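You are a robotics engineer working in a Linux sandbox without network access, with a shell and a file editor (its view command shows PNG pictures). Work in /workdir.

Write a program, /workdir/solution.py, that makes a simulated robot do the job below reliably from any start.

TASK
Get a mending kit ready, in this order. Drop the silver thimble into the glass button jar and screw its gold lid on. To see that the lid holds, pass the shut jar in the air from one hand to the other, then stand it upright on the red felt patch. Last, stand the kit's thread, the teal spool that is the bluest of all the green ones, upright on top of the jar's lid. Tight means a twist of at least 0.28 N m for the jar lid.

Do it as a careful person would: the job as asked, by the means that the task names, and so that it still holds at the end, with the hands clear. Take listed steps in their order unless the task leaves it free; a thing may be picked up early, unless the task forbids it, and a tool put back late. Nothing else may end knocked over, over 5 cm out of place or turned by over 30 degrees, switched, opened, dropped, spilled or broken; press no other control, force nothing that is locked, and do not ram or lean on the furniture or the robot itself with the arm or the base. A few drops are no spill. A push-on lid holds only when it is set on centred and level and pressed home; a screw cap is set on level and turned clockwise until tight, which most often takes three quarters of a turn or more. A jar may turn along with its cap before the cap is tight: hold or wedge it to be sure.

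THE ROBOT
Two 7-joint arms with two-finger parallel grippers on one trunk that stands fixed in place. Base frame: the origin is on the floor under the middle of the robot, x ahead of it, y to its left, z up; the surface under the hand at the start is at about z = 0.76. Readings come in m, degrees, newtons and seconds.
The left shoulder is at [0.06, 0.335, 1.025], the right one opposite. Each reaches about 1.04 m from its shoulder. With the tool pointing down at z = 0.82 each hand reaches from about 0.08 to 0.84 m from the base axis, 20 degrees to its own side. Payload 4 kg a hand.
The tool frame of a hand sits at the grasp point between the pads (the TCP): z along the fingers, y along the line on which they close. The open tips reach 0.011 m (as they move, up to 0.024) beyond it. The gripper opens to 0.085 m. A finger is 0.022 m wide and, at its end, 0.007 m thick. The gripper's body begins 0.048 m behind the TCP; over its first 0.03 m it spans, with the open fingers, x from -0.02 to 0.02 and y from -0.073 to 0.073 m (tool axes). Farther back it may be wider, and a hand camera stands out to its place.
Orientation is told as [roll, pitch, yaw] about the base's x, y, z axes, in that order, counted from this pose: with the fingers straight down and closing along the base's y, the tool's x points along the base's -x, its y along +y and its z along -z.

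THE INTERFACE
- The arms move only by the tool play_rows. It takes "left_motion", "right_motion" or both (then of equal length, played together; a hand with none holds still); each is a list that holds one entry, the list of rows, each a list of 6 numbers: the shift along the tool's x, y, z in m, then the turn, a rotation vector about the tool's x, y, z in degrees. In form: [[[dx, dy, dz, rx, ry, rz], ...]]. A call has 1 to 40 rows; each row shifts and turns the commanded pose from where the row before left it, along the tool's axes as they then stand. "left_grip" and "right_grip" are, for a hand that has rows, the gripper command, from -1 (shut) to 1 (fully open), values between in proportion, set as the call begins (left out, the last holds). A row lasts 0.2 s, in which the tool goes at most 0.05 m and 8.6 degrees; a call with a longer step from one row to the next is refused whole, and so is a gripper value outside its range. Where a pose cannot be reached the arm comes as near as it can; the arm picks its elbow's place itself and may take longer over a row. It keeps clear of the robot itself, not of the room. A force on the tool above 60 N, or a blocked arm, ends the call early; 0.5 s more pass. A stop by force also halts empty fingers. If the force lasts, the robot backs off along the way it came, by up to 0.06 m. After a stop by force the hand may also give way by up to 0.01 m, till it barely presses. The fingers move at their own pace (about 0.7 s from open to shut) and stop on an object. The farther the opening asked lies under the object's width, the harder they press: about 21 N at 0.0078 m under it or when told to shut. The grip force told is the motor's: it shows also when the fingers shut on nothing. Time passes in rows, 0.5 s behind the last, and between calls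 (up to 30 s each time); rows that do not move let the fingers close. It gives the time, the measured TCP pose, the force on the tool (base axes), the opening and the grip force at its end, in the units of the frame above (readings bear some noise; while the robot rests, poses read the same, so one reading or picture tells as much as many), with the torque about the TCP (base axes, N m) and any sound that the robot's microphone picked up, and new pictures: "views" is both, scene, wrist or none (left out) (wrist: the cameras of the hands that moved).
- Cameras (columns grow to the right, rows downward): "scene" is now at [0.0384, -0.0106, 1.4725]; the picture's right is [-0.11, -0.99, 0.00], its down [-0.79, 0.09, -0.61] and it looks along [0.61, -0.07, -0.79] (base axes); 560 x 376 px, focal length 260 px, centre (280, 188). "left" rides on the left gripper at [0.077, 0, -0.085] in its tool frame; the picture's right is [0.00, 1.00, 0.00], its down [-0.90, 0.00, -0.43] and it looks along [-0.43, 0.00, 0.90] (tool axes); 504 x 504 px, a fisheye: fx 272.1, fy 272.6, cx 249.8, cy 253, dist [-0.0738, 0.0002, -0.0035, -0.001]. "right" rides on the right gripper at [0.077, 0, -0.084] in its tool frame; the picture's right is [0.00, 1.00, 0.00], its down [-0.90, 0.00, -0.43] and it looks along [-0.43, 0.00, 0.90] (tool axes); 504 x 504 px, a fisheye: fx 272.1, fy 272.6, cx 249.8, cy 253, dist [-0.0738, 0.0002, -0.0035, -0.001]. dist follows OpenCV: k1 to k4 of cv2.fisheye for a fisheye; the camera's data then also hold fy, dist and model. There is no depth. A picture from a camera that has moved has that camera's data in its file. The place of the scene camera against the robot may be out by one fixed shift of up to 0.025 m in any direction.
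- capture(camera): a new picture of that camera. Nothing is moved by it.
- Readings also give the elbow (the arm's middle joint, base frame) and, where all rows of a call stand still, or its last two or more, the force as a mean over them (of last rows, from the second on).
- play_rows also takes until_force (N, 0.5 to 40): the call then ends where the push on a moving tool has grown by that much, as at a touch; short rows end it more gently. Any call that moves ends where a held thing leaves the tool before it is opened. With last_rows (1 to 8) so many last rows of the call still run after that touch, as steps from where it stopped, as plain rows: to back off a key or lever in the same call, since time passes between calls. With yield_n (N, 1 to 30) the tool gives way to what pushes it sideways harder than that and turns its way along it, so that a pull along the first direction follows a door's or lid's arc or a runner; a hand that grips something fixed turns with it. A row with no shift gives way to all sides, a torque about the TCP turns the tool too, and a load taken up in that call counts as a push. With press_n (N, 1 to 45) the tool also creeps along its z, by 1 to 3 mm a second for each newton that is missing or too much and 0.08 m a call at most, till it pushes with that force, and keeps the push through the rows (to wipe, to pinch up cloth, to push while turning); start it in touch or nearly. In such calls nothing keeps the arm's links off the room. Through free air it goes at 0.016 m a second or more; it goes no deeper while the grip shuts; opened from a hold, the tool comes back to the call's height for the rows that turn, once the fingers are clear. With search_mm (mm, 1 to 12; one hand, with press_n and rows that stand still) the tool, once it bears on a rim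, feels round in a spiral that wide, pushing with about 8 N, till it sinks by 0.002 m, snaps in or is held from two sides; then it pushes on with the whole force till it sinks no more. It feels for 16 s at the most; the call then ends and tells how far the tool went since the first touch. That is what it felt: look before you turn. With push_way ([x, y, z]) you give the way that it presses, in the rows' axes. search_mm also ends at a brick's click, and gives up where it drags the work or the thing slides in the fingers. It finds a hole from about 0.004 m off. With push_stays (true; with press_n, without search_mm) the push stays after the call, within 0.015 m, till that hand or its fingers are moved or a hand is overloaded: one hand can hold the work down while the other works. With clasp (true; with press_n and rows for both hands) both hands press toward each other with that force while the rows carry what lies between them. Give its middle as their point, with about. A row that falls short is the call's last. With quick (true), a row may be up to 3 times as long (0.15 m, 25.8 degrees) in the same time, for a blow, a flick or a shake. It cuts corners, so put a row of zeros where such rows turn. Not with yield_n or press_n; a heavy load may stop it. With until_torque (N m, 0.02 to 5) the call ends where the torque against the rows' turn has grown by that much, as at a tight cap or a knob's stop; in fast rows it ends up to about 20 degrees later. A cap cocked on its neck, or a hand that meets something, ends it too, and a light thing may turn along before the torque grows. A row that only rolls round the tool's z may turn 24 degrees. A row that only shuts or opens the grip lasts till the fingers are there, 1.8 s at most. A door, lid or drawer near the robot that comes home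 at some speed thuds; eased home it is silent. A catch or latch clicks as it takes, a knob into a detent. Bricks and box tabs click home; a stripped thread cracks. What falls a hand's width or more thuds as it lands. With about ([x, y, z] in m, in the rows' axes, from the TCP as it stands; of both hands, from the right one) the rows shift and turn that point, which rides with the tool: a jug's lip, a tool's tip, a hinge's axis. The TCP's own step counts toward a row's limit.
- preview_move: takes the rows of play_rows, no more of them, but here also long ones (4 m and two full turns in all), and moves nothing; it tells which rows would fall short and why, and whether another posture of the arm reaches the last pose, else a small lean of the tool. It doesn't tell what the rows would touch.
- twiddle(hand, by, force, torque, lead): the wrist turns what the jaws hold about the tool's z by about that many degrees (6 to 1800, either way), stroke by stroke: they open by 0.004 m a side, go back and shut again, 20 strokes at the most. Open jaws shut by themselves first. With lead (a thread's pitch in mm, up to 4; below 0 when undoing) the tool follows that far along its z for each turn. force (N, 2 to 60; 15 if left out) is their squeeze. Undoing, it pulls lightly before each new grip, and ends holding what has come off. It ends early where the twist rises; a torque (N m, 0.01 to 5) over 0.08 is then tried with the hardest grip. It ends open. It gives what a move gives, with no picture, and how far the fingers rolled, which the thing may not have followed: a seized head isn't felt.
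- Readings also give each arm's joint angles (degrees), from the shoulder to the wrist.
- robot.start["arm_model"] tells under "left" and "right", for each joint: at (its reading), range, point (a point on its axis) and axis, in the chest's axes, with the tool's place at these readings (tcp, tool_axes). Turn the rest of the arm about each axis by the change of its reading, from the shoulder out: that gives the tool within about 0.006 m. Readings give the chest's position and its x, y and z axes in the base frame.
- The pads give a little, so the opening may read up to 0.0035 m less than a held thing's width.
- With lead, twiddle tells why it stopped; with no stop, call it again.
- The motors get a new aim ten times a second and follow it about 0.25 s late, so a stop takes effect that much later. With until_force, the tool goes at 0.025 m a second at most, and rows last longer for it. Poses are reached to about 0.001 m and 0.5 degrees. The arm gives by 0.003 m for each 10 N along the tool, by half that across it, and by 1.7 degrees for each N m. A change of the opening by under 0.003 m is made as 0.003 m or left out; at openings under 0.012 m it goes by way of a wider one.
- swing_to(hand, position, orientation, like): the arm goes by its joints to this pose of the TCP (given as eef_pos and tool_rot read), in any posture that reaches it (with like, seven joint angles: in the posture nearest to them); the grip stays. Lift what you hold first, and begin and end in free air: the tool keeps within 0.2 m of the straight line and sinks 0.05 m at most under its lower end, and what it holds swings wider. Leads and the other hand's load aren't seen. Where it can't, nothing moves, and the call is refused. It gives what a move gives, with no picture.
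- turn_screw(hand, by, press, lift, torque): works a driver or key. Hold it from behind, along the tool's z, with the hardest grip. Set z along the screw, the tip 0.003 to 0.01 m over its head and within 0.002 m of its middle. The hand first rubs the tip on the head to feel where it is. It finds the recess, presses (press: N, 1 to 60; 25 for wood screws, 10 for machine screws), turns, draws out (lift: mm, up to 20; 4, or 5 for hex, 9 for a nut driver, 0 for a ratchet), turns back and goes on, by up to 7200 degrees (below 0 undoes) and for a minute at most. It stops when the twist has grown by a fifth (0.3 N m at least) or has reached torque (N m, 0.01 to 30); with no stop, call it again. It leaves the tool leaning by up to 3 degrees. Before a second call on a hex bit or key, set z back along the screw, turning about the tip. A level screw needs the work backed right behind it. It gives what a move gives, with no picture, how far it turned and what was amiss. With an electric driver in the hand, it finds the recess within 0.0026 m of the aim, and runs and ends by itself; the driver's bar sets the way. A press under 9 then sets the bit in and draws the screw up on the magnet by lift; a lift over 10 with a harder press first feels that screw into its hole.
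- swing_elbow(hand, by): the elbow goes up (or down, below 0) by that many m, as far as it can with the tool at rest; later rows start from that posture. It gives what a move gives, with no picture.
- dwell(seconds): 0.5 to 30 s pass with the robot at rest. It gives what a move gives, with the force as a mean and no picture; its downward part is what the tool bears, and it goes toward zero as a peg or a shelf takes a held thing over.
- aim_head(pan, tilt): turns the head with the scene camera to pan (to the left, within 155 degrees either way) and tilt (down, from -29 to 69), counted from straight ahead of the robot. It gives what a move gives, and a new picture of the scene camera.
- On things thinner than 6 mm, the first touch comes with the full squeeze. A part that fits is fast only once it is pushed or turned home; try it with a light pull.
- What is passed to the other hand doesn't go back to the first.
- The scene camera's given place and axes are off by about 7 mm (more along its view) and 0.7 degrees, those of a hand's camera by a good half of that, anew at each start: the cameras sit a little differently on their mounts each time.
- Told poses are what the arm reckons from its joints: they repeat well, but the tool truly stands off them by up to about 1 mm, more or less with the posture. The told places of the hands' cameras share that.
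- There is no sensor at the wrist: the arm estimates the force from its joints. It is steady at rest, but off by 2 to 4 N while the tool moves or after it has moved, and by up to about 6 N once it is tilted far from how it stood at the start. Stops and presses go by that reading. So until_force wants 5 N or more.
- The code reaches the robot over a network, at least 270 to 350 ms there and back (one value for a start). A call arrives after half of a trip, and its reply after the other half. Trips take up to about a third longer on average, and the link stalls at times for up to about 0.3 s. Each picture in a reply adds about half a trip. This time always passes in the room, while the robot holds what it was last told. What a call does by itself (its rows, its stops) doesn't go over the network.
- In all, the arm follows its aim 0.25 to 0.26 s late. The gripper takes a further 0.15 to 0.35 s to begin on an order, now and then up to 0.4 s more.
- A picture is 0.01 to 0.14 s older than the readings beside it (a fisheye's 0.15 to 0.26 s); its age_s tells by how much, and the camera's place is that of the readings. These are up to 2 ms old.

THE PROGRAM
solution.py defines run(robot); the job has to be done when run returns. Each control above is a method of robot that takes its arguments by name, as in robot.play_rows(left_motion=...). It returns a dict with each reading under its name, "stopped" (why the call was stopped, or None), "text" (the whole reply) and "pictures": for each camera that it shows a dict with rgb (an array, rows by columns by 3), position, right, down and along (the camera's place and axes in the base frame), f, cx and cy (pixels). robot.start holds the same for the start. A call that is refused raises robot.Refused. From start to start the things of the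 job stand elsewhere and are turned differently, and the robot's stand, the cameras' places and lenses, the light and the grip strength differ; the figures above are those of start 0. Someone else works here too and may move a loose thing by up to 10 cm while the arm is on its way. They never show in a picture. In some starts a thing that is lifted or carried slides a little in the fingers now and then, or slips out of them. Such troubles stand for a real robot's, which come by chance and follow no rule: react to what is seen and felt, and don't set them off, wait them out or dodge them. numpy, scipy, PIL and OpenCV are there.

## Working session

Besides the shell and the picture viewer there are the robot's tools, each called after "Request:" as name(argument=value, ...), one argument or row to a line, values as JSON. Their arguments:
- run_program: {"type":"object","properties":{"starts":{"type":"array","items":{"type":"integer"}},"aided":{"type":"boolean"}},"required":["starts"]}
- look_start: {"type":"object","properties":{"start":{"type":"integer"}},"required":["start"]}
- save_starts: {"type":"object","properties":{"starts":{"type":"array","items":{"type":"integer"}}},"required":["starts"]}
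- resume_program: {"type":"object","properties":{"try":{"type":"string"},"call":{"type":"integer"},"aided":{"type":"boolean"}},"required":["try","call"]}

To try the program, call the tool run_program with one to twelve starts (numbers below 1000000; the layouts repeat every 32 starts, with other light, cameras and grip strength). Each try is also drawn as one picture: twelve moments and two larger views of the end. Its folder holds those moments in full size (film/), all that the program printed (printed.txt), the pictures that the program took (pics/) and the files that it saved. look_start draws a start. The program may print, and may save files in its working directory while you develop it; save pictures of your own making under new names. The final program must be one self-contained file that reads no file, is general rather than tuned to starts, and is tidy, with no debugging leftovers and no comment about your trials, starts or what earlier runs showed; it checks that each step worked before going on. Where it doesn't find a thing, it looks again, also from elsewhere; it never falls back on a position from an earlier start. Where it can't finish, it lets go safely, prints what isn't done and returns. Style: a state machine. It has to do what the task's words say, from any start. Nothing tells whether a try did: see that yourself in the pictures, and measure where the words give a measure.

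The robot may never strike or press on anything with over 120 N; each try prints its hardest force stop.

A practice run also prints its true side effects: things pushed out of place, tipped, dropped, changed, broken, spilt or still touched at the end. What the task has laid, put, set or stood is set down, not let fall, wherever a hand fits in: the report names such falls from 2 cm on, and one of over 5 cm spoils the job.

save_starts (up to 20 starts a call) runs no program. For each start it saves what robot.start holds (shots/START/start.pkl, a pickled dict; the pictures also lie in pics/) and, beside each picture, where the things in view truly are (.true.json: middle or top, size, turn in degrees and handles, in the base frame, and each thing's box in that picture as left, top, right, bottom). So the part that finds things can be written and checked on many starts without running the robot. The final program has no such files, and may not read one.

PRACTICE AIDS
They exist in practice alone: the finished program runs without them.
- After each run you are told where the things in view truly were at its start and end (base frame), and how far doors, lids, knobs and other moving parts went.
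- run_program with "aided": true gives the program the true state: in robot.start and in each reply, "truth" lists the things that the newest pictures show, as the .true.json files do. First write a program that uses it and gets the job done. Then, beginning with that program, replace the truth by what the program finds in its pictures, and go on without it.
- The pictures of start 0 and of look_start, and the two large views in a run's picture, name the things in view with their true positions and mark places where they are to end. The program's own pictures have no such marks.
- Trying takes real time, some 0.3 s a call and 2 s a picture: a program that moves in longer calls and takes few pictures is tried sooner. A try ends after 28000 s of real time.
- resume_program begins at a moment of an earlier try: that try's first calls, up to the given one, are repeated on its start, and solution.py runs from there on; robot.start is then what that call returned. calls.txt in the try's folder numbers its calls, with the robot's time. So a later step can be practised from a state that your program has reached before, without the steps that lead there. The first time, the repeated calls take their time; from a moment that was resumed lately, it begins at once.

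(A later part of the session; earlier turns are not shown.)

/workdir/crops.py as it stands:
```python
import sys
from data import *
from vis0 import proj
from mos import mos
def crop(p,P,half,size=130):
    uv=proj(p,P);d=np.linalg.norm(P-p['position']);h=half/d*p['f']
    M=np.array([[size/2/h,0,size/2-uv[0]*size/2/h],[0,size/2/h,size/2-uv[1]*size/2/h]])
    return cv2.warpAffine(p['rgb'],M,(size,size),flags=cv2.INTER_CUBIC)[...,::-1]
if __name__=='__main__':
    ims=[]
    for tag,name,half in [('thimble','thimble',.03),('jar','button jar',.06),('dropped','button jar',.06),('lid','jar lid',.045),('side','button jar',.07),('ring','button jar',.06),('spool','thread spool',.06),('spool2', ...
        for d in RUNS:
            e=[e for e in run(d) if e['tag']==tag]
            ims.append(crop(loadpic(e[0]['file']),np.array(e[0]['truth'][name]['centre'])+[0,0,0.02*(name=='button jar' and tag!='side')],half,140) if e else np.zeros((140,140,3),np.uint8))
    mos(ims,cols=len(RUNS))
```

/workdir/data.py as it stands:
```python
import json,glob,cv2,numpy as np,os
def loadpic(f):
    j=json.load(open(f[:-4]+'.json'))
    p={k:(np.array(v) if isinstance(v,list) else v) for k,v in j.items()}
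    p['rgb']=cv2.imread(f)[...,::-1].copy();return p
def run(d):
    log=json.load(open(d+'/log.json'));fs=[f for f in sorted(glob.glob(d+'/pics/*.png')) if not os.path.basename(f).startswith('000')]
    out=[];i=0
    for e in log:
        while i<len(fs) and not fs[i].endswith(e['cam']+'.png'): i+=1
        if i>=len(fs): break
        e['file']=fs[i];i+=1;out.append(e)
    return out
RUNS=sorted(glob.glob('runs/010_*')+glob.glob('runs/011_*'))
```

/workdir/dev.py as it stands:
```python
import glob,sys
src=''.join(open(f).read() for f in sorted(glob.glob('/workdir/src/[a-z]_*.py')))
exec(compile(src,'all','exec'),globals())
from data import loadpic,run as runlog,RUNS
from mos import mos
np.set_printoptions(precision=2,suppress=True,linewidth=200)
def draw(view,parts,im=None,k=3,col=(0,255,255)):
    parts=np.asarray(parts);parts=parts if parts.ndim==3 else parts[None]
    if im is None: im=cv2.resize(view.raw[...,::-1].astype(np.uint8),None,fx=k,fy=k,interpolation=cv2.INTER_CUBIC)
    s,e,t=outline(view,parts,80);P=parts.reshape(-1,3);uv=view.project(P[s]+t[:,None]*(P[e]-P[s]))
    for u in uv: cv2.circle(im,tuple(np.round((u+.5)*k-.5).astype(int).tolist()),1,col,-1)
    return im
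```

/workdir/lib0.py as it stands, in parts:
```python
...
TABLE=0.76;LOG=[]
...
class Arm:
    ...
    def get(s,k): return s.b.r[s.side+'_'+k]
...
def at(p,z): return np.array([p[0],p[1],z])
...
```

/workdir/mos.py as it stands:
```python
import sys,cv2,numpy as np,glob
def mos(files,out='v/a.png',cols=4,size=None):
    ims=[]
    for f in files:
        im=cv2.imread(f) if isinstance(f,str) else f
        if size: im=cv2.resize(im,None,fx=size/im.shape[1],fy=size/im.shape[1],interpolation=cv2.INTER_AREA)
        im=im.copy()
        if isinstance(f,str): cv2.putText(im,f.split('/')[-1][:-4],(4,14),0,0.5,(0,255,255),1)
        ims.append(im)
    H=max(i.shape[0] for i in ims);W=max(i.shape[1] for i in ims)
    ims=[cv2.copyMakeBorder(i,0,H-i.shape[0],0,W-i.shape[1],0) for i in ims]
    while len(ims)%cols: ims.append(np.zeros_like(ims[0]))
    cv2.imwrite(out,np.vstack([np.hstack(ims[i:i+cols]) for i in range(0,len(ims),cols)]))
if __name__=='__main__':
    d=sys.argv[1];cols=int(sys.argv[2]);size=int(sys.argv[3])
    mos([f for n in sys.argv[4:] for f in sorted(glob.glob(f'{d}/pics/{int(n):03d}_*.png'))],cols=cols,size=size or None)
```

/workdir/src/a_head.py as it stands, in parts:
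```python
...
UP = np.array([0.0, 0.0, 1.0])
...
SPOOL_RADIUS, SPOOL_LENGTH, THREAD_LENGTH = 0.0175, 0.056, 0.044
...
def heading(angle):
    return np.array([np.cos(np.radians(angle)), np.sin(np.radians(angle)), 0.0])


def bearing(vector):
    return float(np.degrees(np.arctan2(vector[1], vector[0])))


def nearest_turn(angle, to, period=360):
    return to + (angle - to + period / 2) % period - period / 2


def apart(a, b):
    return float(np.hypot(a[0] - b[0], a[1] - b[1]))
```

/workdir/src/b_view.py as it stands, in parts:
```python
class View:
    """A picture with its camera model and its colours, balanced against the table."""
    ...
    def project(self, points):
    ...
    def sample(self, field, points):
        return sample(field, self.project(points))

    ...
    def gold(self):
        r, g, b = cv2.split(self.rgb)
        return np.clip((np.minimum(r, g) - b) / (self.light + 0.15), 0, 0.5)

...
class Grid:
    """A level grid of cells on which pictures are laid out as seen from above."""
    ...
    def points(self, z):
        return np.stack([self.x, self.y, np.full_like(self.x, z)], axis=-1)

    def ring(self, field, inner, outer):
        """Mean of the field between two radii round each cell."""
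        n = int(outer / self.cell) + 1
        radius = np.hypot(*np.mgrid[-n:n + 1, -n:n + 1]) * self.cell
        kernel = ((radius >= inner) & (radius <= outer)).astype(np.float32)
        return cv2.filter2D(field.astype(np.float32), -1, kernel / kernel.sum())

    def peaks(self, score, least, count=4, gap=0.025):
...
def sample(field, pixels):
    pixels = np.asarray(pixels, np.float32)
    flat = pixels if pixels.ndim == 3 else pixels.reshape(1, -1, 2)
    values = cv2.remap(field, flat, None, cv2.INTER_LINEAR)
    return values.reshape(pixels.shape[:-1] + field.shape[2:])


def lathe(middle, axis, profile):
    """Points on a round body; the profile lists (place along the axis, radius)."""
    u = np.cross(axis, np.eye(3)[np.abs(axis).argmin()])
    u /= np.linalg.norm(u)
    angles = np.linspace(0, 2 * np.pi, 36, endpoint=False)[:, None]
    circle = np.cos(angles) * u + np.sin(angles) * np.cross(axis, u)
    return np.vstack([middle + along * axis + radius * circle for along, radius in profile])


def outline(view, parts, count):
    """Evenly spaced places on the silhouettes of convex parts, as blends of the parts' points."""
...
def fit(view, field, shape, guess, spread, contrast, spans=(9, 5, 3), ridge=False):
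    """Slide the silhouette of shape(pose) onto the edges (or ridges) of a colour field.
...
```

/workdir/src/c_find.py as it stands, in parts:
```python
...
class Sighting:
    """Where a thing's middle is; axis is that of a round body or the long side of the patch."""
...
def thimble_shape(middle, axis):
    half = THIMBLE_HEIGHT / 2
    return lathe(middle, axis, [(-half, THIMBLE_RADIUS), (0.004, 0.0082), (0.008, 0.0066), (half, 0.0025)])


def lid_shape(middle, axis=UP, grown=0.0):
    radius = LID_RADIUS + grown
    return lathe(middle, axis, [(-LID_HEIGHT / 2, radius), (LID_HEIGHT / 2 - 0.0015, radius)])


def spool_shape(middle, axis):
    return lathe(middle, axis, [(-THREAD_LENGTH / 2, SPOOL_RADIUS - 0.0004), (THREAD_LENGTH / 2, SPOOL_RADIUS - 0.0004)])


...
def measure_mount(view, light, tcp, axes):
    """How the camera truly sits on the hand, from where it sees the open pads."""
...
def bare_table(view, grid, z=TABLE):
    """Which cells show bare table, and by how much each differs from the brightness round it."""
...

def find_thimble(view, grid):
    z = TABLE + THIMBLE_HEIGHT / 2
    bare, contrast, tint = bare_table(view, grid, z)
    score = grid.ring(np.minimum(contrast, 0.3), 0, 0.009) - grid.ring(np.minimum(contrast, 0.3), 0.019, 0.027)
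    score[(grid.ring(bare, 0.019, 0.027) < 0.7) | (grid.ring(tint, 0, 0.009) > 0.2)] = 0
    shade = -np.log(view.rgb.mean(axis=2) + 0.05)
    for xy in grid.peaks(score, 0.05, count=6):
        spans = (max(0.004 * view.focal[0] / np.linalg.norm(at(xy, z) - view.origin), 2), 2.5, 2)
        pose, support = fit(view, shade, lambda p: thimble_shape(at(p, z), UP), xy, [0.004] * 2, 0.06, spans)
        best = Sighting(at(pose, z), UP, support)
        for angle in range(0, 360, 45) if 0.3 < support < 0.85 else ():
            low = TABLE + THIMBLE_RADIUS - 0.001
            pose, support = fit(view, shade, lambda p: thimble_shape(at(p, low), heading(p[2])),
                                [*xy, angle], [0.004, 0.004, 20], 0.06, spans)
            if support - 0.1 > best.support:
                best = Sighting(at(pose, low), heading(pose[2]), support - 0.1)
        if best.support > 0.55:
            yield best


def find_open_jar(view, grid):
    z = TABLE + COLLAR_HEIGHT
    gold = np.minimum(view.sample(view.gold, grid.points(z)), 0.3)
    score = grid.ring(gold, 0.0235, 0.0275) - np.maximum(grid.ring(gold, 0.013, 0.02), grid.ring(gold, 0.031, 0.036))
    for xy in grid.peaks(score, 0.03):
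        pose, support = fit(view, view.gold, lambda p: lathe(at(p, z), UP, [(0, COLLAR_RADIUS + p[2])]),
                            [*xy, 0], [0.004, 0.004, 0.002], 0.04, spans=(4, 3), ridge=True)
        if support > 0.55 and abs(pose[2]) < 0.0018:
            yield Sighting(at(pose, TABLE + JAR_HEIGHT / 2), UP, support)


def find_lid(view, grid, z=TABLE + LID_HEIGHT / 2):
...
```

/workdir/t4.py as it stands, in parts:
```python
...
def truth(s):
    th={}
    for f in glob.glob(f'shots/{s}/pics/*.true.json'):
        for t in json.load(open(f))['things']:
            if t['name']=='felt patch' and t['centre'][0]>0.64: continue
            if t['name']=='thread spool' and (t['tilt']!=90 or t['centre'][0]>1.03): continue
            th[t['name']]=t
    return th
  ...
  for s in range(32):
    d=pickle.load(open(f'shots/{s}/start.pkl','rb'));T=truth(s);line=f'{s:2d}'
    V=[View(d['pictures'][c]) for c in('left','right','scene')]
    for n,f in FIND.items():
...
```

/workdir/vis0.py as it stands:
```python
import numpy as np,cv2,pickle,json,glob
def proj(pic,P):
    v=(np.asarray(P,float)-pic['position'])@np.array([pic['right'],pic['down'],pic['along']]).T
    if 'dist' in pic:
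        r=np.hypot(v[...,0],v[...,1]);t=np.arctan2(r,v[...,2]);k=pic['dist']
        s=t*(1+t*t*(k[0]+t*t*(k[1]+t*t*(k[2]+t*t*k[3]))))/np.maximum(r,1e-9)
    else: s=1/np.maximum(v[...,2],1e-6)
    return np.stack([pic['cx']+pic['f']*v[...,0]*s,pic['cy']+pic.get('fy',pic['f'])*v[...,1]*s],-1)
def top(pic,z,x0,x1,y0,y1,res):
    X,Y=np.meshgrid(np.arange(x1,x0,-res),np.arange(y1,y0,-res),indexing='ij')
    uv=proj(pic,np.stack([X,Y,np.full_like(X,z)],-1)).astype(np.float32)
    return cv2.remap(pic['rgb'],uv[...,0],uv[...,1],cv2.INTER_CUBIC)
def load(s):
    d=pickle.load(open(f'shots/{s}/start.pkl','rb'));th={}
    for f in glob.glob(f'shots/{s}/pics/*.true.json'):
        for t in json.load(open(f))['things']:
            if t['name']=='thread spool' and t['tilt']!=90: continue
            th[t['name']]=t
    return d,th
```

View /workdir/v/a.png

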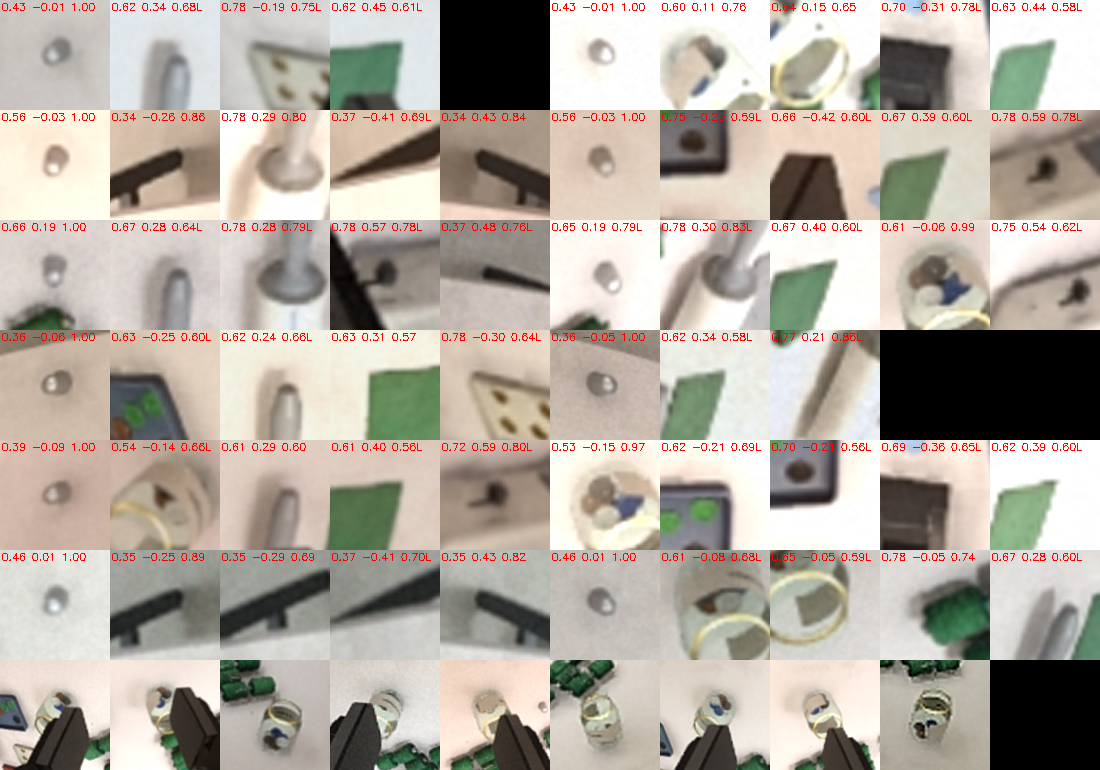

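```bash
cd /workdir && python3 - <<'EOF'
s=open('src/c_find.py').read()
a=s.index("def find_thimble");b=s.index("def find_open_jar")
s=s[:a]+'''def silver_on_table(view, points):
    """How far the body of these points looks like plain metal with bare table all round it (0 to 1)."""
    def loop(scale):
        scaled = points.mean(axis=0) + scale * (points - points.mean(axis=0))
        start, end, share = outline(view, scaled[None], 40)
        return view.sample(view.rgb, scaled[start] + share[:, None] * (scaled[end] - scaled[start]))

    around = np.vstack([loop(1.6), loop(2.1)])
    table = np.median(around, axis=0) + 0.001
    around, inside = around / table, np.vstack([loop(0.35), loop(0.7)]) / table
    bare = (np.abs(around.mean(axis=1) - 0.95) < 0.2) & (np.ptp(around, axis=1) < 0.1)
    metal = (inside.mean(axis=1) > 0.3) & (np.ptp(inside, axis=1) < 0.2)
    shaded = np.percentile(inside.mean(axis=1), 25) < 0.88
    return (bare.mean() * metal.mean()) ** 2 * shaded * (table.min() > 0.5)


def find_thimble(view, grid):
    z, low = TABLE + THIMBLE_HEIGHT / 2, TABLE + THIMBLE_RADIUS - 0.001
    bare, contrast, tint = bare_table(view, grid, z)
    contrast = np.minimum(contrast, 0.25)
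    score = grid.ring(contrast, 0, 0.009) - 2 * grid.ring(contrast, 0.018, 0.026)
    score[(grid.ring(bare, 0.018, 0.026) < 0.7) | (grid.ring(tint, 0, 0.009) > 0.2)] = 0
    shade = -np.log(view.rgb.mean(axis=2) + 0.05)
    for xy in grid.peaks(score, 0.02, count=10):
        spans = (max(0.004 * view.focal[0] / np.linalg.norm(at(xy, z) - view.origin), 2), 2.5, 2)
        pose, support = fit(view, shade, lambda p: thimble_shape(at(p, z), UP), xy, [0.004] * 2, 0.06, spans)
        best = Sighting(at(pose, z), UP, support)
        if silver_on_table(view, thimble_shape(best.middle, UP)) < 0.4:
            continue
        for angle in range(0, 360, 45) if support < 0.85 else ():
            pose, support = fit(view, shade, lambda p: thimble_shape(at(p, low), heading(p[2])),
                                [*xy, angle], [0.004, 0.004, 20], 0.06, spans)
            if support - 0.1 > best.support:
                best = Sighting(at(pose, low), heading(pose[2]), support - 0.1)
        best.support *= silver_on_table(view, thimble_shape(best.middle, best.axis))
        if best.support > 0.5:
            yield best


'''+s[b:]
open('src/c_find.py','w').write(s)
EOF
python3 t4.py | cut -d'|' -f1,2 | paste - - - -
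cat > t6.py <<'EOF'
from t4 import *
M=pickle.load(open('mounts.pkl','rb'))
from collections import defaultdict
E=defaultdict(list)
for d in RUNS:
    mx={};mount={}
    for c in('left','right'):
        mx[c]=View(loadpic(f'{d}/pics/000_{c}.png')).light;mount[c]=np.zeros(6)
    for e in runlog(d):
        p=loadpic(e['file']);c=e['cam'];T=e['truth'];tag=e['tag']
        if e['w']>0.084 and tag in('park','thimble','lid','spools','spool2','side','mid'):
            v=View(p);mx[c]=np.maximum(mx[c],v.light);mount[c],s=measure_mount(v,mx[c],np.array(e['tcp']),np.array(e['R']))
            E['mount '+tag].append([*((mount[c]-M[d,c])*[1e3,1e3,1e3,1,1,1]),s])
        v=View(p,mount[c])
        for t,n,f in[('thimble','thimble',find_thimble),('jar','button jar',find_open_jar),('release','button jar',find_open_jar),('dropped','button jar',find_open_jar),('lid','jar lid',find_lid),('side','button jar',find_open_jar),('ring','button jar',find_open_jar),('over jar','jar lid',lambda v,g:find_lid(v,g,0.8565)),('air','jar lid',lambda v,g:find_lid(v,g,T['jar lid']['centre'][2])),('stood','jar lid',lambda v,g:find_lid(v,g,0.8565)),('stood','felt patch',find_patch),('patch','felt patch',find_patch),('over jar','felt patch',find_patch)]:
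            if t!=tag: continue
            P=np.array(T[n]['centre']);r=sorted(f(v,Grid(P[0]-.15,P[0]+.15,P[1]-.15,P[1]+.15,0.002)),key=lambda x:-x.support)
            if not r: print('none',d,tag,c,n);continue
            if len(r)>1: print('more',d,tag,n,[x.support for x in r])
            x=np.array(e['R'])[:,1];y=at(x,0)/np.linalg.norm(x[:2]);x=np.cross(UP,y);er=(r[0].middle-P)*1000
            E[f'{tag} {c if tag=="ring" else ""} {n}'].append([er@x,er@y,r[0].support,r[0].lying])
for k,v in E.items():
    v=np.array(v);print(f'{k:24s}',len(v),'mean',v.mean(0),'sd',v.std(0),'max',np.abs(v-v.mean(0)).max(0)[:3])
EOF
python3 t6.py
```

```text
 0 |  5:10!7,5  4:10!6 14:8!7,6 	 1 |  1:10!7  5:10!8 10:9!9 	 2 |  2:10!6  9:7 11:8 	 3 |  6:10!5  3:10 19:7!7,5 
 4 |  4:10  6:10 19:10!8,7 	 5 |  3:10!6,7,5  2:10 15:10!5 	 6 |  3:10!6,5  8:8  9:8!5 	 7 |  6:10!6,6  4:10  6:9!9 
 8 |  8:10!7  2:10 10:8!6 	 9 |  3:10!5,5  1:10!5  6:10!6 	10 |  5:10!7  5:10  9:8!7,7,7 	11 |  7:10!6  5:10  6:9!7,6,5 
12 |  9:10!6,5 10:10!8  6:8!9 	13 |   - !8  3:8 17:8!6,6 	14 |  3:10!6,5  3:8 14:8 	15 |  3:10  7:10!5 16:10!8,6,5 
16 |  3:10!6  2:10 20:8!5,8 	17 |  2:10!5,5  4:10!5  3:8!5 	18 | 10:9!6,8  7:10!9 13:8!7,6,5 	19 |  2:10!5,5  4:10  6:8!7,7 
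20 |  6:10!5,6  6:8 16:8 	21 |  3:10!5  3:9 30:7!7,5,6 	22 |  0:10   -  16:8!6 	23 |  7:10!5,7,6 11:7!7 11:8!6,5 
24 |  8:10  4:10!7  7:8!7,6,7,6 	25 |  6:9!6  2:10  3:9 	26 |  5:9!5,8  1:10!5  6:8 	27 |  6:10!5  9:10!5,8 17:8!6 
28 |   -   8:8 11:8!6,5 	29 |  2:10!8  3:10!8  3:8!7 	30 |  5:10!5  2:10 15:8!6 	31 |   - !6  4:10  8:10!7,8 
37.81228566169739			
none runs/010_start0 patch left felt patch
none runs/010_start2 patch left felt patch
none runs/010_start3 patch left felt patch
none runs/011_start10 over jar left felt patch
none runs/011_start11 air left jar lid
none runs/011_start4 patch left felt patch
none runs/011_start6 patch left felt patch
more runs/011_start7 thimble thimble [np.float64(0.925), np.float64(0.5408258361816407)]
none runs/011_start8 air left jar lid
none runs/011_start8 patch left felt patch
none runs/011_start8 over jar left felt patch
mount park               22 mean [-0.12 -0.26 -0.7   0.1  -0.09  0.02  0.53] sd [0.87 0.87 0.99 0.3  0.24 0.16 0.04] max [1.87 1.77 4.11]
mount thimble            11 mean [-0.4  -0.03 -0.88  0.05 -0.19  0.05  0.52] sd [0.51 0.68 0.41 0.27 0.2  0.16 0.02] max [0.92 1.14 0.8 ]
thimble  thimble         11 mean [ 0.68 -0.46  0.95  0.  ] sd [0.62 0.6  0.04 0.  ] max [1.56 1.06 0.08]
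jar  button jar          11 mean [-0.09 -0.53  0.9   0.  ] sd [0.59 0.76 0.08 0.  ] max [1.41 1.68 0.14]
release  button jar      11 mean [-0.08 -0.31  0.67  0.  ] sd [0.51 0.73 0.11 0.  ] max [0.84 1.46 0.33]
dropped  button jar      11 mean [-0.05 -0.49  0.97  0.  ] sd [0.67 0.75 0.03 0.  ] max [1.61 1.45 0.07]
mount lid                11 mean [-0.27 -0.3  -1.14  0.16 -0.14  0.04  0.52] sd [0.56 0.88 0.51 0.32 0.25 0.15 0.03] max [1.1  1.76 0.9 ]
lid  jar lid             11 mean [ 0.53 -0.28  0.99  0.  ] sd [0.73 0.61 0.04 0.  ] max [1.75 1.29 0.11]
mount side               11 mean [ 0.21  0.9  -1.34  0.03 -0.02  0.04  0.49] sd [1.21 1.11 1.04 0.27 0.2  0.19 0.01] max [2.14 2.26 2.86]
side  button jar         11 mean [ 1.39 -0.36  0.99  0.  ] sd [1.54 0.57 0.01 0.  ] max [3.97 1.07 0.02]
ring right button jar    11 mean [-0.29  0.12  0.78  0.  ] sd [1.   0.66 0.05 0.  ] max [1.68 1.2  0.08]
ring left button jar     11 mean [ 1.04 -0.14  0.82  0.  ] sd [1.13 0.54 0.07 0.  ] max [2.26 1.26 0.18]
air  jar lid             8 mean [-0.25  0.17  0.71  0.  ] sd [1.64 0.83 0.03 0.  ] max [3.75 1.34 0.05]
stood  jar lid           10 mean [-1.47 -0.29  0.7   0.  ] sd [1.25 0.68 0.04 0.  ] max [2.82 1.66 0.07]
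stood  felt patch        10 mean [ 0.76 -0.2   0.8   1.  ] sd [1.12 0.85 0.09 0.  ] max [2.69 1.91 0.16]
mount mid                10 mean [ 0.12 -0.44 -1.04  0.01 -0.04  0.03  0.49] sd [1.   0.77 0.26 0.29 0.22 0.2  0.01] max [1.5  1.77 0.64]
mount spools             10 mean [-0.38 -0.38 -1.32  0.13 -0.13  0.    0.5 ] sd [0.57 0.74 0.47 0.33 0.26 0.12 0.01] max [1.   1.14 0.86]
mount spool2             10 mean [-0.05 -0.69 -1.35  0.01 -0.04  0.02  0.49] sd [0.54 0.78 0.38 0.29 0.21 0.19 0.01] max [1.08 1.42 0.78]
over jar  jar lid        9 mean [-1.09  0.24  0.82  0.  ] sd [1.06 0.63 0.04 0.  ] max [1.64 1.21 0.08]
over jar  felt patch     7 mean [-0.86  0.03  0.69  1.  ] sd [1.38 0.57 0.03 0.  ] max [2.62 1.13 0.07]
patch  felt patch        4 mean [0.6  0.88 0.49 1.  ] sd [0.75 1.34 0.05 0.  ] max [1.03 2.19 0.08]
```

```bash
cd /workdir && cat > t5.py <<'EOF'
from t4 import *
from crops import crop
ims=[]
for s in range(32):
    d=pickle.load(open(f'shots/{s}/start.pkl','rb'));T=truth(s)
    for c in('left','right'):
        p=d['pictures'][c];v=View(p)
        for x in find_thimble(v,G):
            if apart(x.middle,T['thimble']['centre'])<0.03 or x.support<0.58: continue
            im=crop(p,x.middle,0.04,100).copy();cv2.putText(im,f'{x.middle[0]:.2f} {x.middle[1]:.2f} {x.support:.2f}'+'L'*int(x.lying),(1,10),0,0.33,(0,0,255),1);ims.append(im)
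mos(ims,cols=12)
EOF
python3 t5.py
```

```text
(no output)
```

View /workdir/v/a.png

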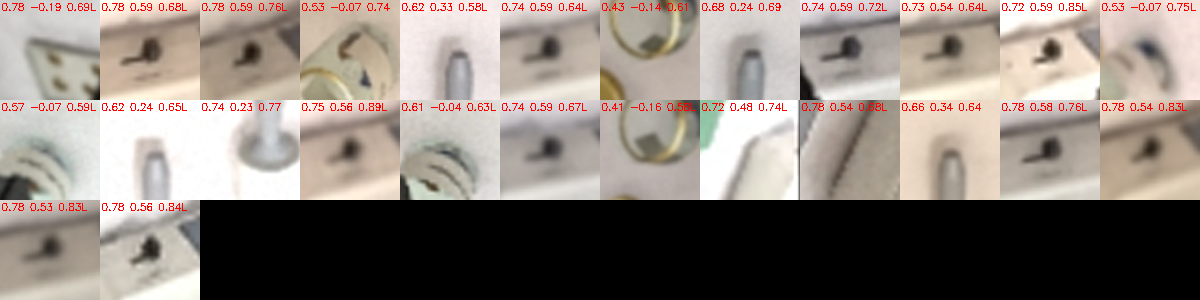

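```bash
cd /workdir && cat > t7.py <<'EOF'
from t4 import *
def blues(v,P):
    g=Grid(0.3,1.15,-0.4,0.5,0.002);pts=g.points(TABLE+0.025);rgb=v.sample(v.rgb,pts);m=v.sample(v.green,pts)>0.25
    w=g.ring(m,0,0.011);r,gg,b=[g.ring(rgb[...,i]*m,0,0.011) for i in range(3)]
    bl=np.where(w>0.9,(b-r)/np.maximum(gg-r,0.01),-1);near=np.hypot(g.x-P[0],g.y-P[1])<0.03
    o=np.where(near,-1,bl);i=np.unravel_index(o.argmax(),o.shape)
    return bl[near].max(),o.max(),g.x[i],g.y[i],np.median(o[o>-1]) if (o>-1).any() else -1
for tag in('spools','spool','spool2'):
    R=[]
    for d in RUNS:
        for e in runlog(d):
            if e['tag']==tag: R.append(blues(View(loadpic(e['file'])),e['truth']['thread spool']['centre']))
    print(tag);print(np.array(R).T)
for c in('left','right','scene'):
    R=np.array([blues(View(pickle.load(open(f'shots/{s}/start.pkl','rb'))['pictures'][c]),truth(s)['thread spool']['centre']) for s in range(32)])
    print(c,np.sort(R[:,0]),np.sort(R[:,1])[-5:],np.sort(R[:,0]-R[:,1])[:8])
EOF
python3 t7.py
```

```text
spools
[[0.77 0.71 0.71 0.71 0.66 0.69 0.72 0.73 0.72 0.69]
 [0.61 0.51 0.51 0.53 0.43 0.47 0.5  0.55 0.51 0.46]
 [0.77 0.82 0.77 0.77 0.77 0.78 0.8  0.77 0.81 0.79]
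 [0.2  0.16 0.1  0.15 0.1  0.21 0.19 0.15 0.1  0.08]
 [0.43 0.34 0.33 0.36 0.23 0.31 0.33 0.37 0.34 0.28]]
spool
[[0.73 0.7  0.71 0.71 0.66 0.7  0.7  0.72 0.71 0.7 ]
 [0.55 0.49 0.51 0.5  0.43 0.48 0.49 0.54 0.5  0.47]
 [0.79 0.84 0.8  0.79 0.79 0.8  0.79 0.8  0.84 0.79]
 [0.18 0.13 0.07 0.12 0.08 0.18 0.19 0.13 0.08 0.08]
 [0.38 0.34 0.35 0.37 0.26 0.33 0.34 0.37 0.36 0.3 ]]
spool2
[[ 0.67  0.65  0.67  0.68  0.63  0.65  0.65  0.66  0.65  0.62]
 [ 0.53  0.58  0.55  0.62  0.45  0.49  0.49  0.6   0.54  0.43]
 [ 0.72  0.76  0.73  0.73  0.74  0.72  0.72  0.72  0.78  0.76]
 [ 0.03 -0.01 -0.07 -0.01 -0.05  0.03  0.03 -0.01 -0.07  0.02]
 [ 0.4   0.41  0.42  0.43  0.35  0.35  0.35  0.42  0.42  0.35]]
left [-1.   -1.    0.64  0.65  0.65  0.65  0.65  0.66  0.67  0.69  0.69  0.7   0.7   0.71  0.72  0.72  0.72  0.72  0.73  0.73  0.73  0.73  0.74  0.74  0.75  0.75  0.75  0.75  0.75  0.76  0.77  0.77] [0.73 0.73 0.73 0.74 0.74] [-1.4  -1.29  0.    0.    0.01  0.01  0.01  0.01]
right [-1.   -1.   -1.   -1.   -1.   -1.   -1.   -1.    0.6   0.64  0.66  0.67  0.67  0.68  0.7   0.71  0.71  0.71  0.71  0.72  0.72  0.73  0.73  0.73  0.74  0.74  0.75  0.75  0.75  0.75  0.76  0.77] [0.52 0.54 0.56 0.56 0.58] [-1.58 -1.56 -1.56 -1.54 -1.52 -1.42 -1.42 -1.38]
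scene [-1.   -1.    0.59  0.62  0.62  0.63  0.63  0.64  0.65  0.66  0.67  0.67  0.68  0.69  0.69  0.69  0.69  0.69  0.69  0.7   0.71  0.71  0.71  0.71  0.71  0.72  0.72  0.72  0.72  0.72  0.75  0.75] [0.7  0.71 0.71 0.72 0.72] [-1.51 -1.46 -0.   -0.   -0.    0.    0.    0.  ]
```

```bash
cd /workdir && python3 - <<'EOF'
import glob,re
for d in sorted(glob.glob('runs/01[01]_*')):
    L=open(d+'/out.txt').read().split('\n');out=[]
    for i,l in enumerate(L):
        m=re.search(r'T \[(.*?)\] w (\S+) (\S+)',l)
        if not m: continue
        tz=m.group(1).split(',')[2].strip()
        if ' r turn' in l:
            nxt=next(x for x in L[i+1:] if re.fullmatch(r'-?[\d.]+',x));p=re.search(r'T \[(.*?)\]',next(x for x in L[i-1::-1] if ' r ' in x[:7])).group(1).split(',')[2].strip()
            out.append(f"{p}>{tz}@{float(nxt):.0f}{'S' if 'stopped' in l else ''}");F=m.group(3)
        if re.match(r'\d+ l (before| t)',l) and (' r turn' in L[i-1] or 'before' in l): out.append('L'+tz)
    if out: print(d[9:],F,' '.join(out))
EOF
grep -h 'r turn' runs/011_start7/out.txt | grep -o "\['stop.*" | cut -c1-330
```

```text
['stopped in row 14 (right hand): the torque grew by the amount asked; the commanded pose is now the measured one']
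['stopped in row 4 (right hand): the torque grew by the amount asked; the commanded pose is now the measured one']Traceback (most recent call last):
  File "<stdin>", line 9, in <module>
StopIteration
```

```bash
cd /workdir && cat >> src/c_find.py <<'EOF'

def blueness(rgb):
    """0 for a pure green, 1 for a green with as much blue in it as green."""
    return (rgb[..., 2] - rgb[..., 0]) / np.maximum(rgb[..., 1] - rgb[..., 0], 0.01)


def teal_field(view, least):
    return view.green * np.clip((blueness(cv2.GaussianBlur(view.rgb, (0, 0), 1.2)) - least) / 0.1, 0, 1)


def find_spool(view, grid):
    """The bluest of the green spools on the grid, lying or standing."""
    points = grid.points(TABLE + 0.025)
    green = view.sample(view.green, points) > 0.25
    blue = blueness(grid.ring(view.sample(view.rgb, points) * green[..., None], 0, 0.011))
    blue[grid.ring(green, 0, 0.011) < 0.9] = 0
    for xy in grid.peaks(blue, TEAL, count=1):
        least = blue.max() - 0.2
        field = teal_field(view, least)
        same = (view.sample(field, points) > 0.2) & (np.hypot(grid.x - xy[0], grid.y - xy[1]) < 0.045)
        xy = [grid.x[same].mean(), grid.y[same].mean()]
        pixels = view.focal[0] / np.linalg.norm(at(xy, TABLE) - view.origin)
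        spans = (0.012 * pixels, 0.006 * pixels, 3, 3)
        z = TABLE + SPOOL_LENGTH / 2
        pose, support = fit(view, field, lambda p: spool_shape(at(p, z), UP), xy, [0.008] * 2, 0.1, spans)
        best = Sighting(at(pose, z), UP, support)
        z = TABLE + SPOOL_RADIUS
        for angle in range(0, 180, 30):
            pose, support = fit(view, field, lambda p: spool_shape(at(p, z), heading(p[2])),
                                [*xy, angle], [0.008, 0.008, 25], 0.1, spans)
            if support > best.support:
                best = Sighting(at(pose, z), heading(pose[2]), support)
        if best.support > 0.55:
            yield best

EOF
echo "TEAL = 0.58  # least blueness of a green that passes for teal" > /tmp/x && sed -i '/^FULL_OPEN/r /tmp/x' src/a_head.py
cat > t8.py <<'EOF'
from t4 import *
M=pickle.load(open('mounts.pkl','rb'))
from collections import defaultdict
E=defaultdict(list);ims=[]
def pitched(t): return np.array([np.sin(np.radians(t)),0,-np.cos(np.radians(t))])
for d in RUNS:
    mx={};mount={}
    for c in('left','right'):
        mx[c]=View(loadpic(f'{d}/pics/000_{c}.png')).light;mount[c]=np.zeros(6)
    for e in runlog(d):
        p=loadpic(e['file']);c=e['cam'];T=e['truth'];tag=e['tag'];tcp=np.array(e['tcp']);R=np.array(e['R'])
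        if e['w']>0.084 and tag in('park','thimble','lid','spools','spool2','mid'):
            v=View(p);mx[c]=np.maximum(mx[c],v.light);mount[c],s=measure_mount(v,mx[c],tcp,R)
        v=View(p,mount[c])
        if tag in('spools','spool','spool2','lost'):
            t=T['thread spool'];P=np.array(t['centre']);g=Grid(0.5,1.1,-.4,.5,.002) if tag=='spools' else Grid(P[0]-.15,P[0]+.15,P[1]-.15,P[1]+.15,0.002)
            r=list(find_spool(v,g))
            if not r: print('none',d,tag);continue
            er=(r[0].middle-P)*1000;a=heading(t['yaw'])
            E[tag].append([er@a,er@np.cross(UP,a),nearest_turn(bearing(r[0].axis)+90-t['yaw'],0,180),r[0].support,r[0].lying])
        if tag in('lid held','ring') and c=='right' or tag in('over jar','level'):
            lid=c=='right';t=T['jar lid' if lid else 'thread spool'];o=R.T@(np.array(t['centre'])-tcp)
            sh=lambda q:(lid_shape if lid else spool_shape)(tcp+R@[q[0],q[3],q[1]],R@pitched(q[2]))
            q,s=fit(v,v.gold if lid else v.green,sh,[0,0.0165 if lid else 0.0095,0 if lid else -90,0],[.004,.004,5,.001],0.08,spans=(14,8,4,3))
            E[tag+' hand'].append([(q[0]-o[0])*1e3,(q[1]-o[2])*1e3,q[2],t['tilt'],s])
            if d==RUNS[3]: ims.append(draw(v,sh(q),k=2)[300:900,200:800])
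        if tag in('seated','shut','air','patch') :
            t=T['jar lid'];P=np.array(t['centre']);sh=lambda q:lid_shape(P+q[:3],Rotation.from_rotvec([q[3],q[4],0],degrees=True).apply(UP))
            q,s=fit(v,v.gold,sh,np.zeros(5),[.002,.002,.005,4,4],0.08,spans=(14,8,4,3));x=at(R[:,2],0);x/=np.linalg.norm(x)
            E[tag+' side'].append([q[:3]@x*1e3,q[2]*1e3,np.hypot(q[3],q[4]),P[2]*1e3,s])
            if d==RUNS[3] and tag=='seated': ims.append(draw(v,sh(q),k=2)[200:800,200:800])
for k,v in E.items():
    v=np.array(v);print(f'{k:14s}',len(v),'mean',v.mean(0),'sd',v.std(0),'max',np.abs(v-v.mean(0)).max(0)[:3])
mos(ims,cols=5,size=320)
EOF
python3 t8.py
```

```text
none runs/011_start12 lost
lid held hand  11 mean [-0.45 -0.07 -0.18  0.36  0.57] sd [1.33 1.47 1.13 0.48 0.43] max [3.26 2.81 2.84]
ring hand      11 mean [ 0.16  0.01 -0.35  1.64  0.64] sd [2.01 1.5  0.85 4.25 0.32] max [5.42 4.33 1.45]
seated side    11 mean [ -0.3    0.41   3.02 857.27   0.38] sd [0.94 3.55 4.3  0.86 0.25] max [ 1.74  8.22 10.52]
shut side      11 mean [ -1.74  -1.37   5.43 854.18   0.61] sd [0.8  0.61 4.35 0.57 0.17] max [ 1.48  1.32 13.3 ]
air side       10 mean [ -1.45  -1.53   6.64 913.3    0.64] sd [1.03 3.17 2.52 0.78 0.19] max [1.81 9.12 5.65]
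patch side     10 mean [ -1.71  -1.69   5.47 927.4    0.75] sd [0.83 0.61 0.65 2.42 0.04] max [1.3  1.02 1.14]
spools         10 mean [ 1.62 -0.04 -2.45  0.63  1.  ] sd [3.04 1.67 2.33 0.03 0.  ] max [7.31 3.37 4.19]
spool          10 mean [ 1.28  0.52 -1.2   0.79  1.  ] sd [0.8  1.28 1.46 0.1  0.  ] max [1.78 2.37 2.19]
spool2         10 mean [-0.01  0.51 -0.05  0.92  1.  ] sd [0.52 0.88 0.35 0.01 0.  ] max [1.05 1.57 0.61]
over jar hand  9 mean [  0.02   0.48 -95.    90.     0.84] sd [0.62 0.44 0.42 0.   0.03] max [0.96 0.88 1.01]
level hand     9 mean [  1.42  -0.89 -94.07   0.11   0.86] sd [0.85 0.51 0.37 0.31 0.05] max [1.8  1.08 0.56]
lost           1 mean [ 1.23 -0.24 -0.01  0.97  1.  ] sd [0. 0. 0. 0. 0.] max [0. 0. 0.]
```

View /workdir/v/a.png

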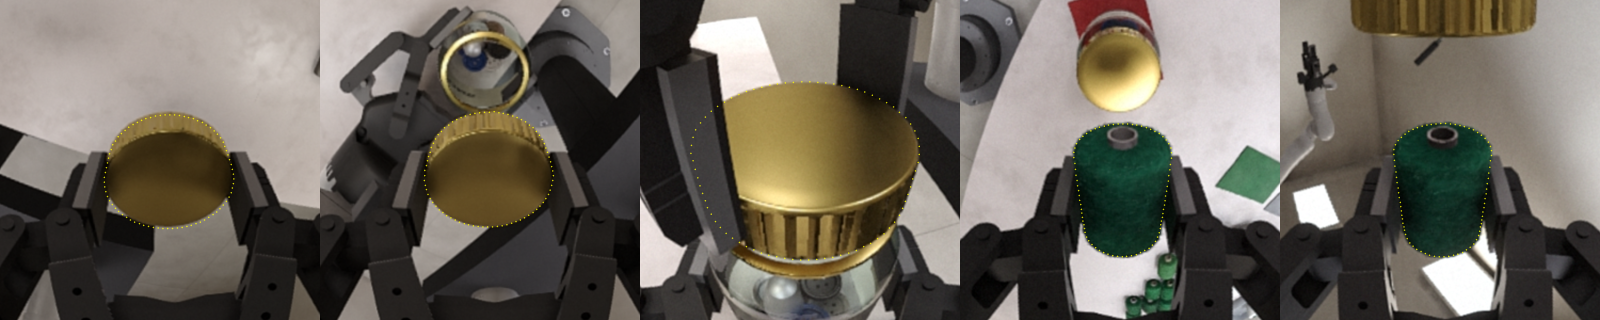

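```bash
cd /workdir && python3 - <<'EOF'
import glob,re
for d in sorted(glob.glob('runs/01[01]_*')):
    L=open(d+'/out.txt').read().split('\n');out=[]
    for i,l in enumerate(L):
        m=re.search(r'T \[(.*?)\] w (\S+) (\S+)',l)
        if not m: continue
        tz=m.group(1).split(',')[2].strip()
        if ' r turn' in l:
            nxt=next((x for x in L[i+1:] if re.fullmatch(r'-?[\d.]+',x)),'0');p=re.search(r'T \[(.*?)\]',next(x for x in L[i-1::-1] if ' r ' in x[:7])).group(1).split(',')[2].strip()
            out.append(f"{p}>{tz}@{float(nxt):.0f}{'S' if 'stopped' in l else ''}");F=m.group(3)
        if re.match(r'\d+ l (before| t)',l) and (' r turn' in L[i-1] or 'before' in l): out.append('L'+tz)
    if out: print(d[9:],F,' '.join(out))
EOF
cat > t9.py <<'EOF'
from t4 import *
M=pickle.load(open('mounts.pkl','rb'));ims=[]
for d in RUNS:
    for e in runlog(d):
        c=e['cam'];tcp=np.array(e['tcp']);R=np.array(e['R'])
        if e['tag']=='lid held':
            v=View(loadpic(e['file']),M[d,c]);P=np.array(e['truth']['jar lid']['centre'])
            sh=lambda q:lid_shape(P+q)
            q,s=fit(v,v.gold,sh,[0,0,0],[.004]*3,0.08,spans=(14,8,4,3));print(q*1e3,s)
            ims.append(np.vstack([draw(v,sh(q),k=1)[200:380,170:330],cv2.cvtColor((v.gold[200:380,170:330]*500).astype(np.uint8),cv2.COLOR_GRAY2BGR)]))
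mos(ims,cols=11)
EOF
python3 t9.py
```

```text
start0 19.8 0.13>0.25@0 0.13>0.27@0 0.06>-0.19@0S L0.21 0.16>0.65@0 L-0.42
start2 33.5 0.13>0.14@0 0.17>0.05@0 0.04>-0.04@0S L0.21 0.07>0.12@0S L-0.1
start3 25.9 0.01>0.0@0 -0.05>0.14@0 -0.15>0.42@0 0.0>-0.22@0S L0.08 -0.07>-0.07@0S L0.16
start10 30.0 0.14>0.06@-12 -0.02>0.07@-67 0.05>-0.1@-121 0.0>0.11@-176 0.06>0.14@-227S L-0.03 0.01>-0.22@-227S L-0.23
start11 44.2 -0.09>0.06@256 -0.03>0.04@166 0.05>0.52@78 0.1>-0.02@76S L-0.25 0.05>0.31@76S L-0.66
start12 16.9 0.07>-0.09@-67 -0.02>0.02@-156 0.0>0.36@-242 0.06>0.5@-246 0.03>-0.02@-248S L0.34 0.01>-0.07@-249 L0.25
start4 21.8 0.02>0.11@103 0.13>0.09@13 0.04>0.48@-75 0.19>-0.28@-77S L0.15 0.08>-0.2@-77S L0.07
start6 42.7 0.07>0.05@-205 0.0>0.12@65 0.03>0.57@-23 -0.02>-0.27@-24S L-0.09 0.0>0.03@-26S L-0.22
start7 41.0 -0.08>0.04@-21 0.02>0.11@-91 0.22>0.12@-161 0.11>-0.15@-221S L-0.07 -0.02>-0.47@-220S L0.37
start8 42.4 0.09>0.16@94 0.1>0.08@19 -0.04>0.19@-55 0.08>0.3@-116S L0.29 0.05>0.13@-115S L0.07
start9 28.0 -0.03>-0.08@210 -0.18>0.04@120 -0.02>0.5@32 -0.05>-0.34@30S L-0.03 0.0>-0.21@30S L0.16
[ 0.58 -1.07 -1.02] 0.9625
[ 0.69  0.55 -0.08] 0.85
[0.02 0.81 0.11] 0.9375
[-0.24 -0.77 -0.69] 0.8875
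[-0.23  0.67 -0.03] 0.9375
[-0.05  0.11  0.14] 0.9125
[ 0.35  0.1  -0.66] 0.95
[ 0.01 -0.26 -0.01] 0.825
[0.8  0.71 0.18] 0.9625
[2.08 0.59 1.01] 0.8125
[ 0.25  0.91 -0.63] 0.95
```

View /workdir/v/a.png

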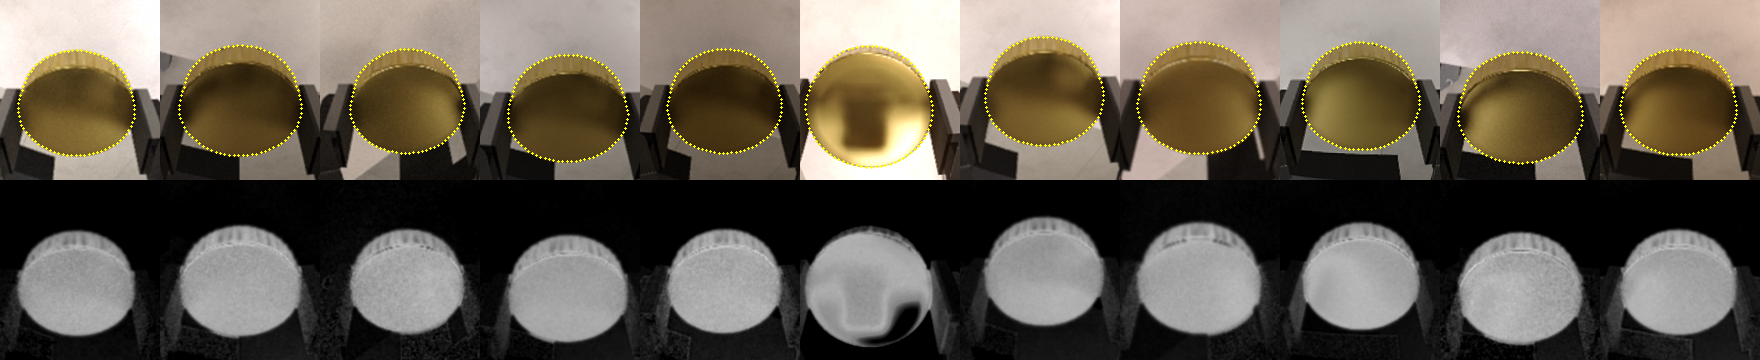

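```bash
cd /workdir && python3 - <<'EOF'
s=open('src/b_view.py').read()
s=s.replace("u = np.cross(axis, np.eye(3)[np.abs(axis).argmin()])","u = np.cross(axis, [0.6, 0.3, 0.7])")
open('src/b_view.py','w').write(s)
EOF
python3 t8.py | grep -E 'hand|side'
cat > t9.py <<'EOF'
from t4 import *
M=pickle.load(open('mounts.pkl','rb'));ims=[];R_=[]
for d in RUNS:
    for e in runlog(d):
        c=e['cam'];tcp=np.array(e['tcp']);R=np.array(e['R']);t=e['truth'].get('thread spool')
        if e['tag'] in('over jar','level','spool2','after'):
            v=View(loadpic(e['file']),M[d,c]);P=np.array(t['centre']);ax=UP if e['tag'] in('level','after') else -R[:,0]
            sh=lambda q:lathe(P+q[:3],ax,[(-0.022-q[3],0.015+q[4]),(-0.020-q[3],0.0171+q[5]),(0.020+q[3],0.0171+q[6]),(0.022+q[3],0.015+q[7])])
            q,s=fit(v,v.green,sh,np.zeros(8),[.0005]*3+[.002]*5,0.08,spans=(8,4,3,3));R_.append((e['tag'],*q*1e3,s))
            if d==RUNS[3]: uv=v.project(P).astype(int)*4;ims.append(draw(v,sh(q),k=4)[uv[1]-280:uv[1]+280,uv[0]-200:uv[0]+200])
for k in('over jar','level','spool2','after'): print(k,np.mean([r[1:] for r in R_ if r[0]==k],0))
mos(ims,cols=4,size=300)
EOF
python3 t9.py
```

```text
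lid held hand  11 mean [-0.14  1.04  0.14  0.36  0.89] sd [0.63 0.67 1.33 0.48 0.08] max [1.06 1.25 3.85]
ring hand      11 mean [1.   0.66 1.39 1.64 0.79] sd [0.81 0.58 2.28 4.25 0.1 ] max [1.6  1.14 6.77]
seated side    11 mean [  0.17  -1.1    0.91 857.27   0.61] sd [0.81 1.05 0.45 0.86 0.04] max [1.8  3.   1.11]
shut side      11 mean [ -1.91  -1.31   5.77 854.18   0.68] sd [0.68 0.41 4.08 0.57 0.1 ] max [ 1.28  0.88 12.81]
air side       10 mean [ -1.57  -2.52   6.57 913.3    0.68] sd [1.22 0.92 2.46 0.78 0.12] max [2.4  2.32 5.49]
patch side     10 mean [ -1.77  -1.6    5.29 927.4    0.75] sd [0.81 0.55 0.37 2.42 0.06] max [1.28 0.96 0.65]
over jar hand  9 mean [  0.04   0.43 -95.05  90.     0.84] sd [0.61 0.49 0.43 0.   0.03] max [0.89 0.95 0.9 ]
level hand     9 mean [  1.42  -0.88 -94.08   0.11   0.86] sd [0.84 0.57 0.42 0.31 0.04] max [1.76 1.24 0.79]
over jar [ 0.09  0.34 -0.18  0.99  1.5   0.41 -0.28  0.    0.81]
level [ 0.35 -0.05 -0.36  1.55  1.73  0.78  0.03 -0.01  0.87]
spool2 [ 0.1   0.24 -0.11  0.81  1.26  0.18 -0.18 -0.3   0.91]
after [ 0.14  0.16  0.17 -0.68 -0.39  0.08  0.1   1.39  0.78]
```

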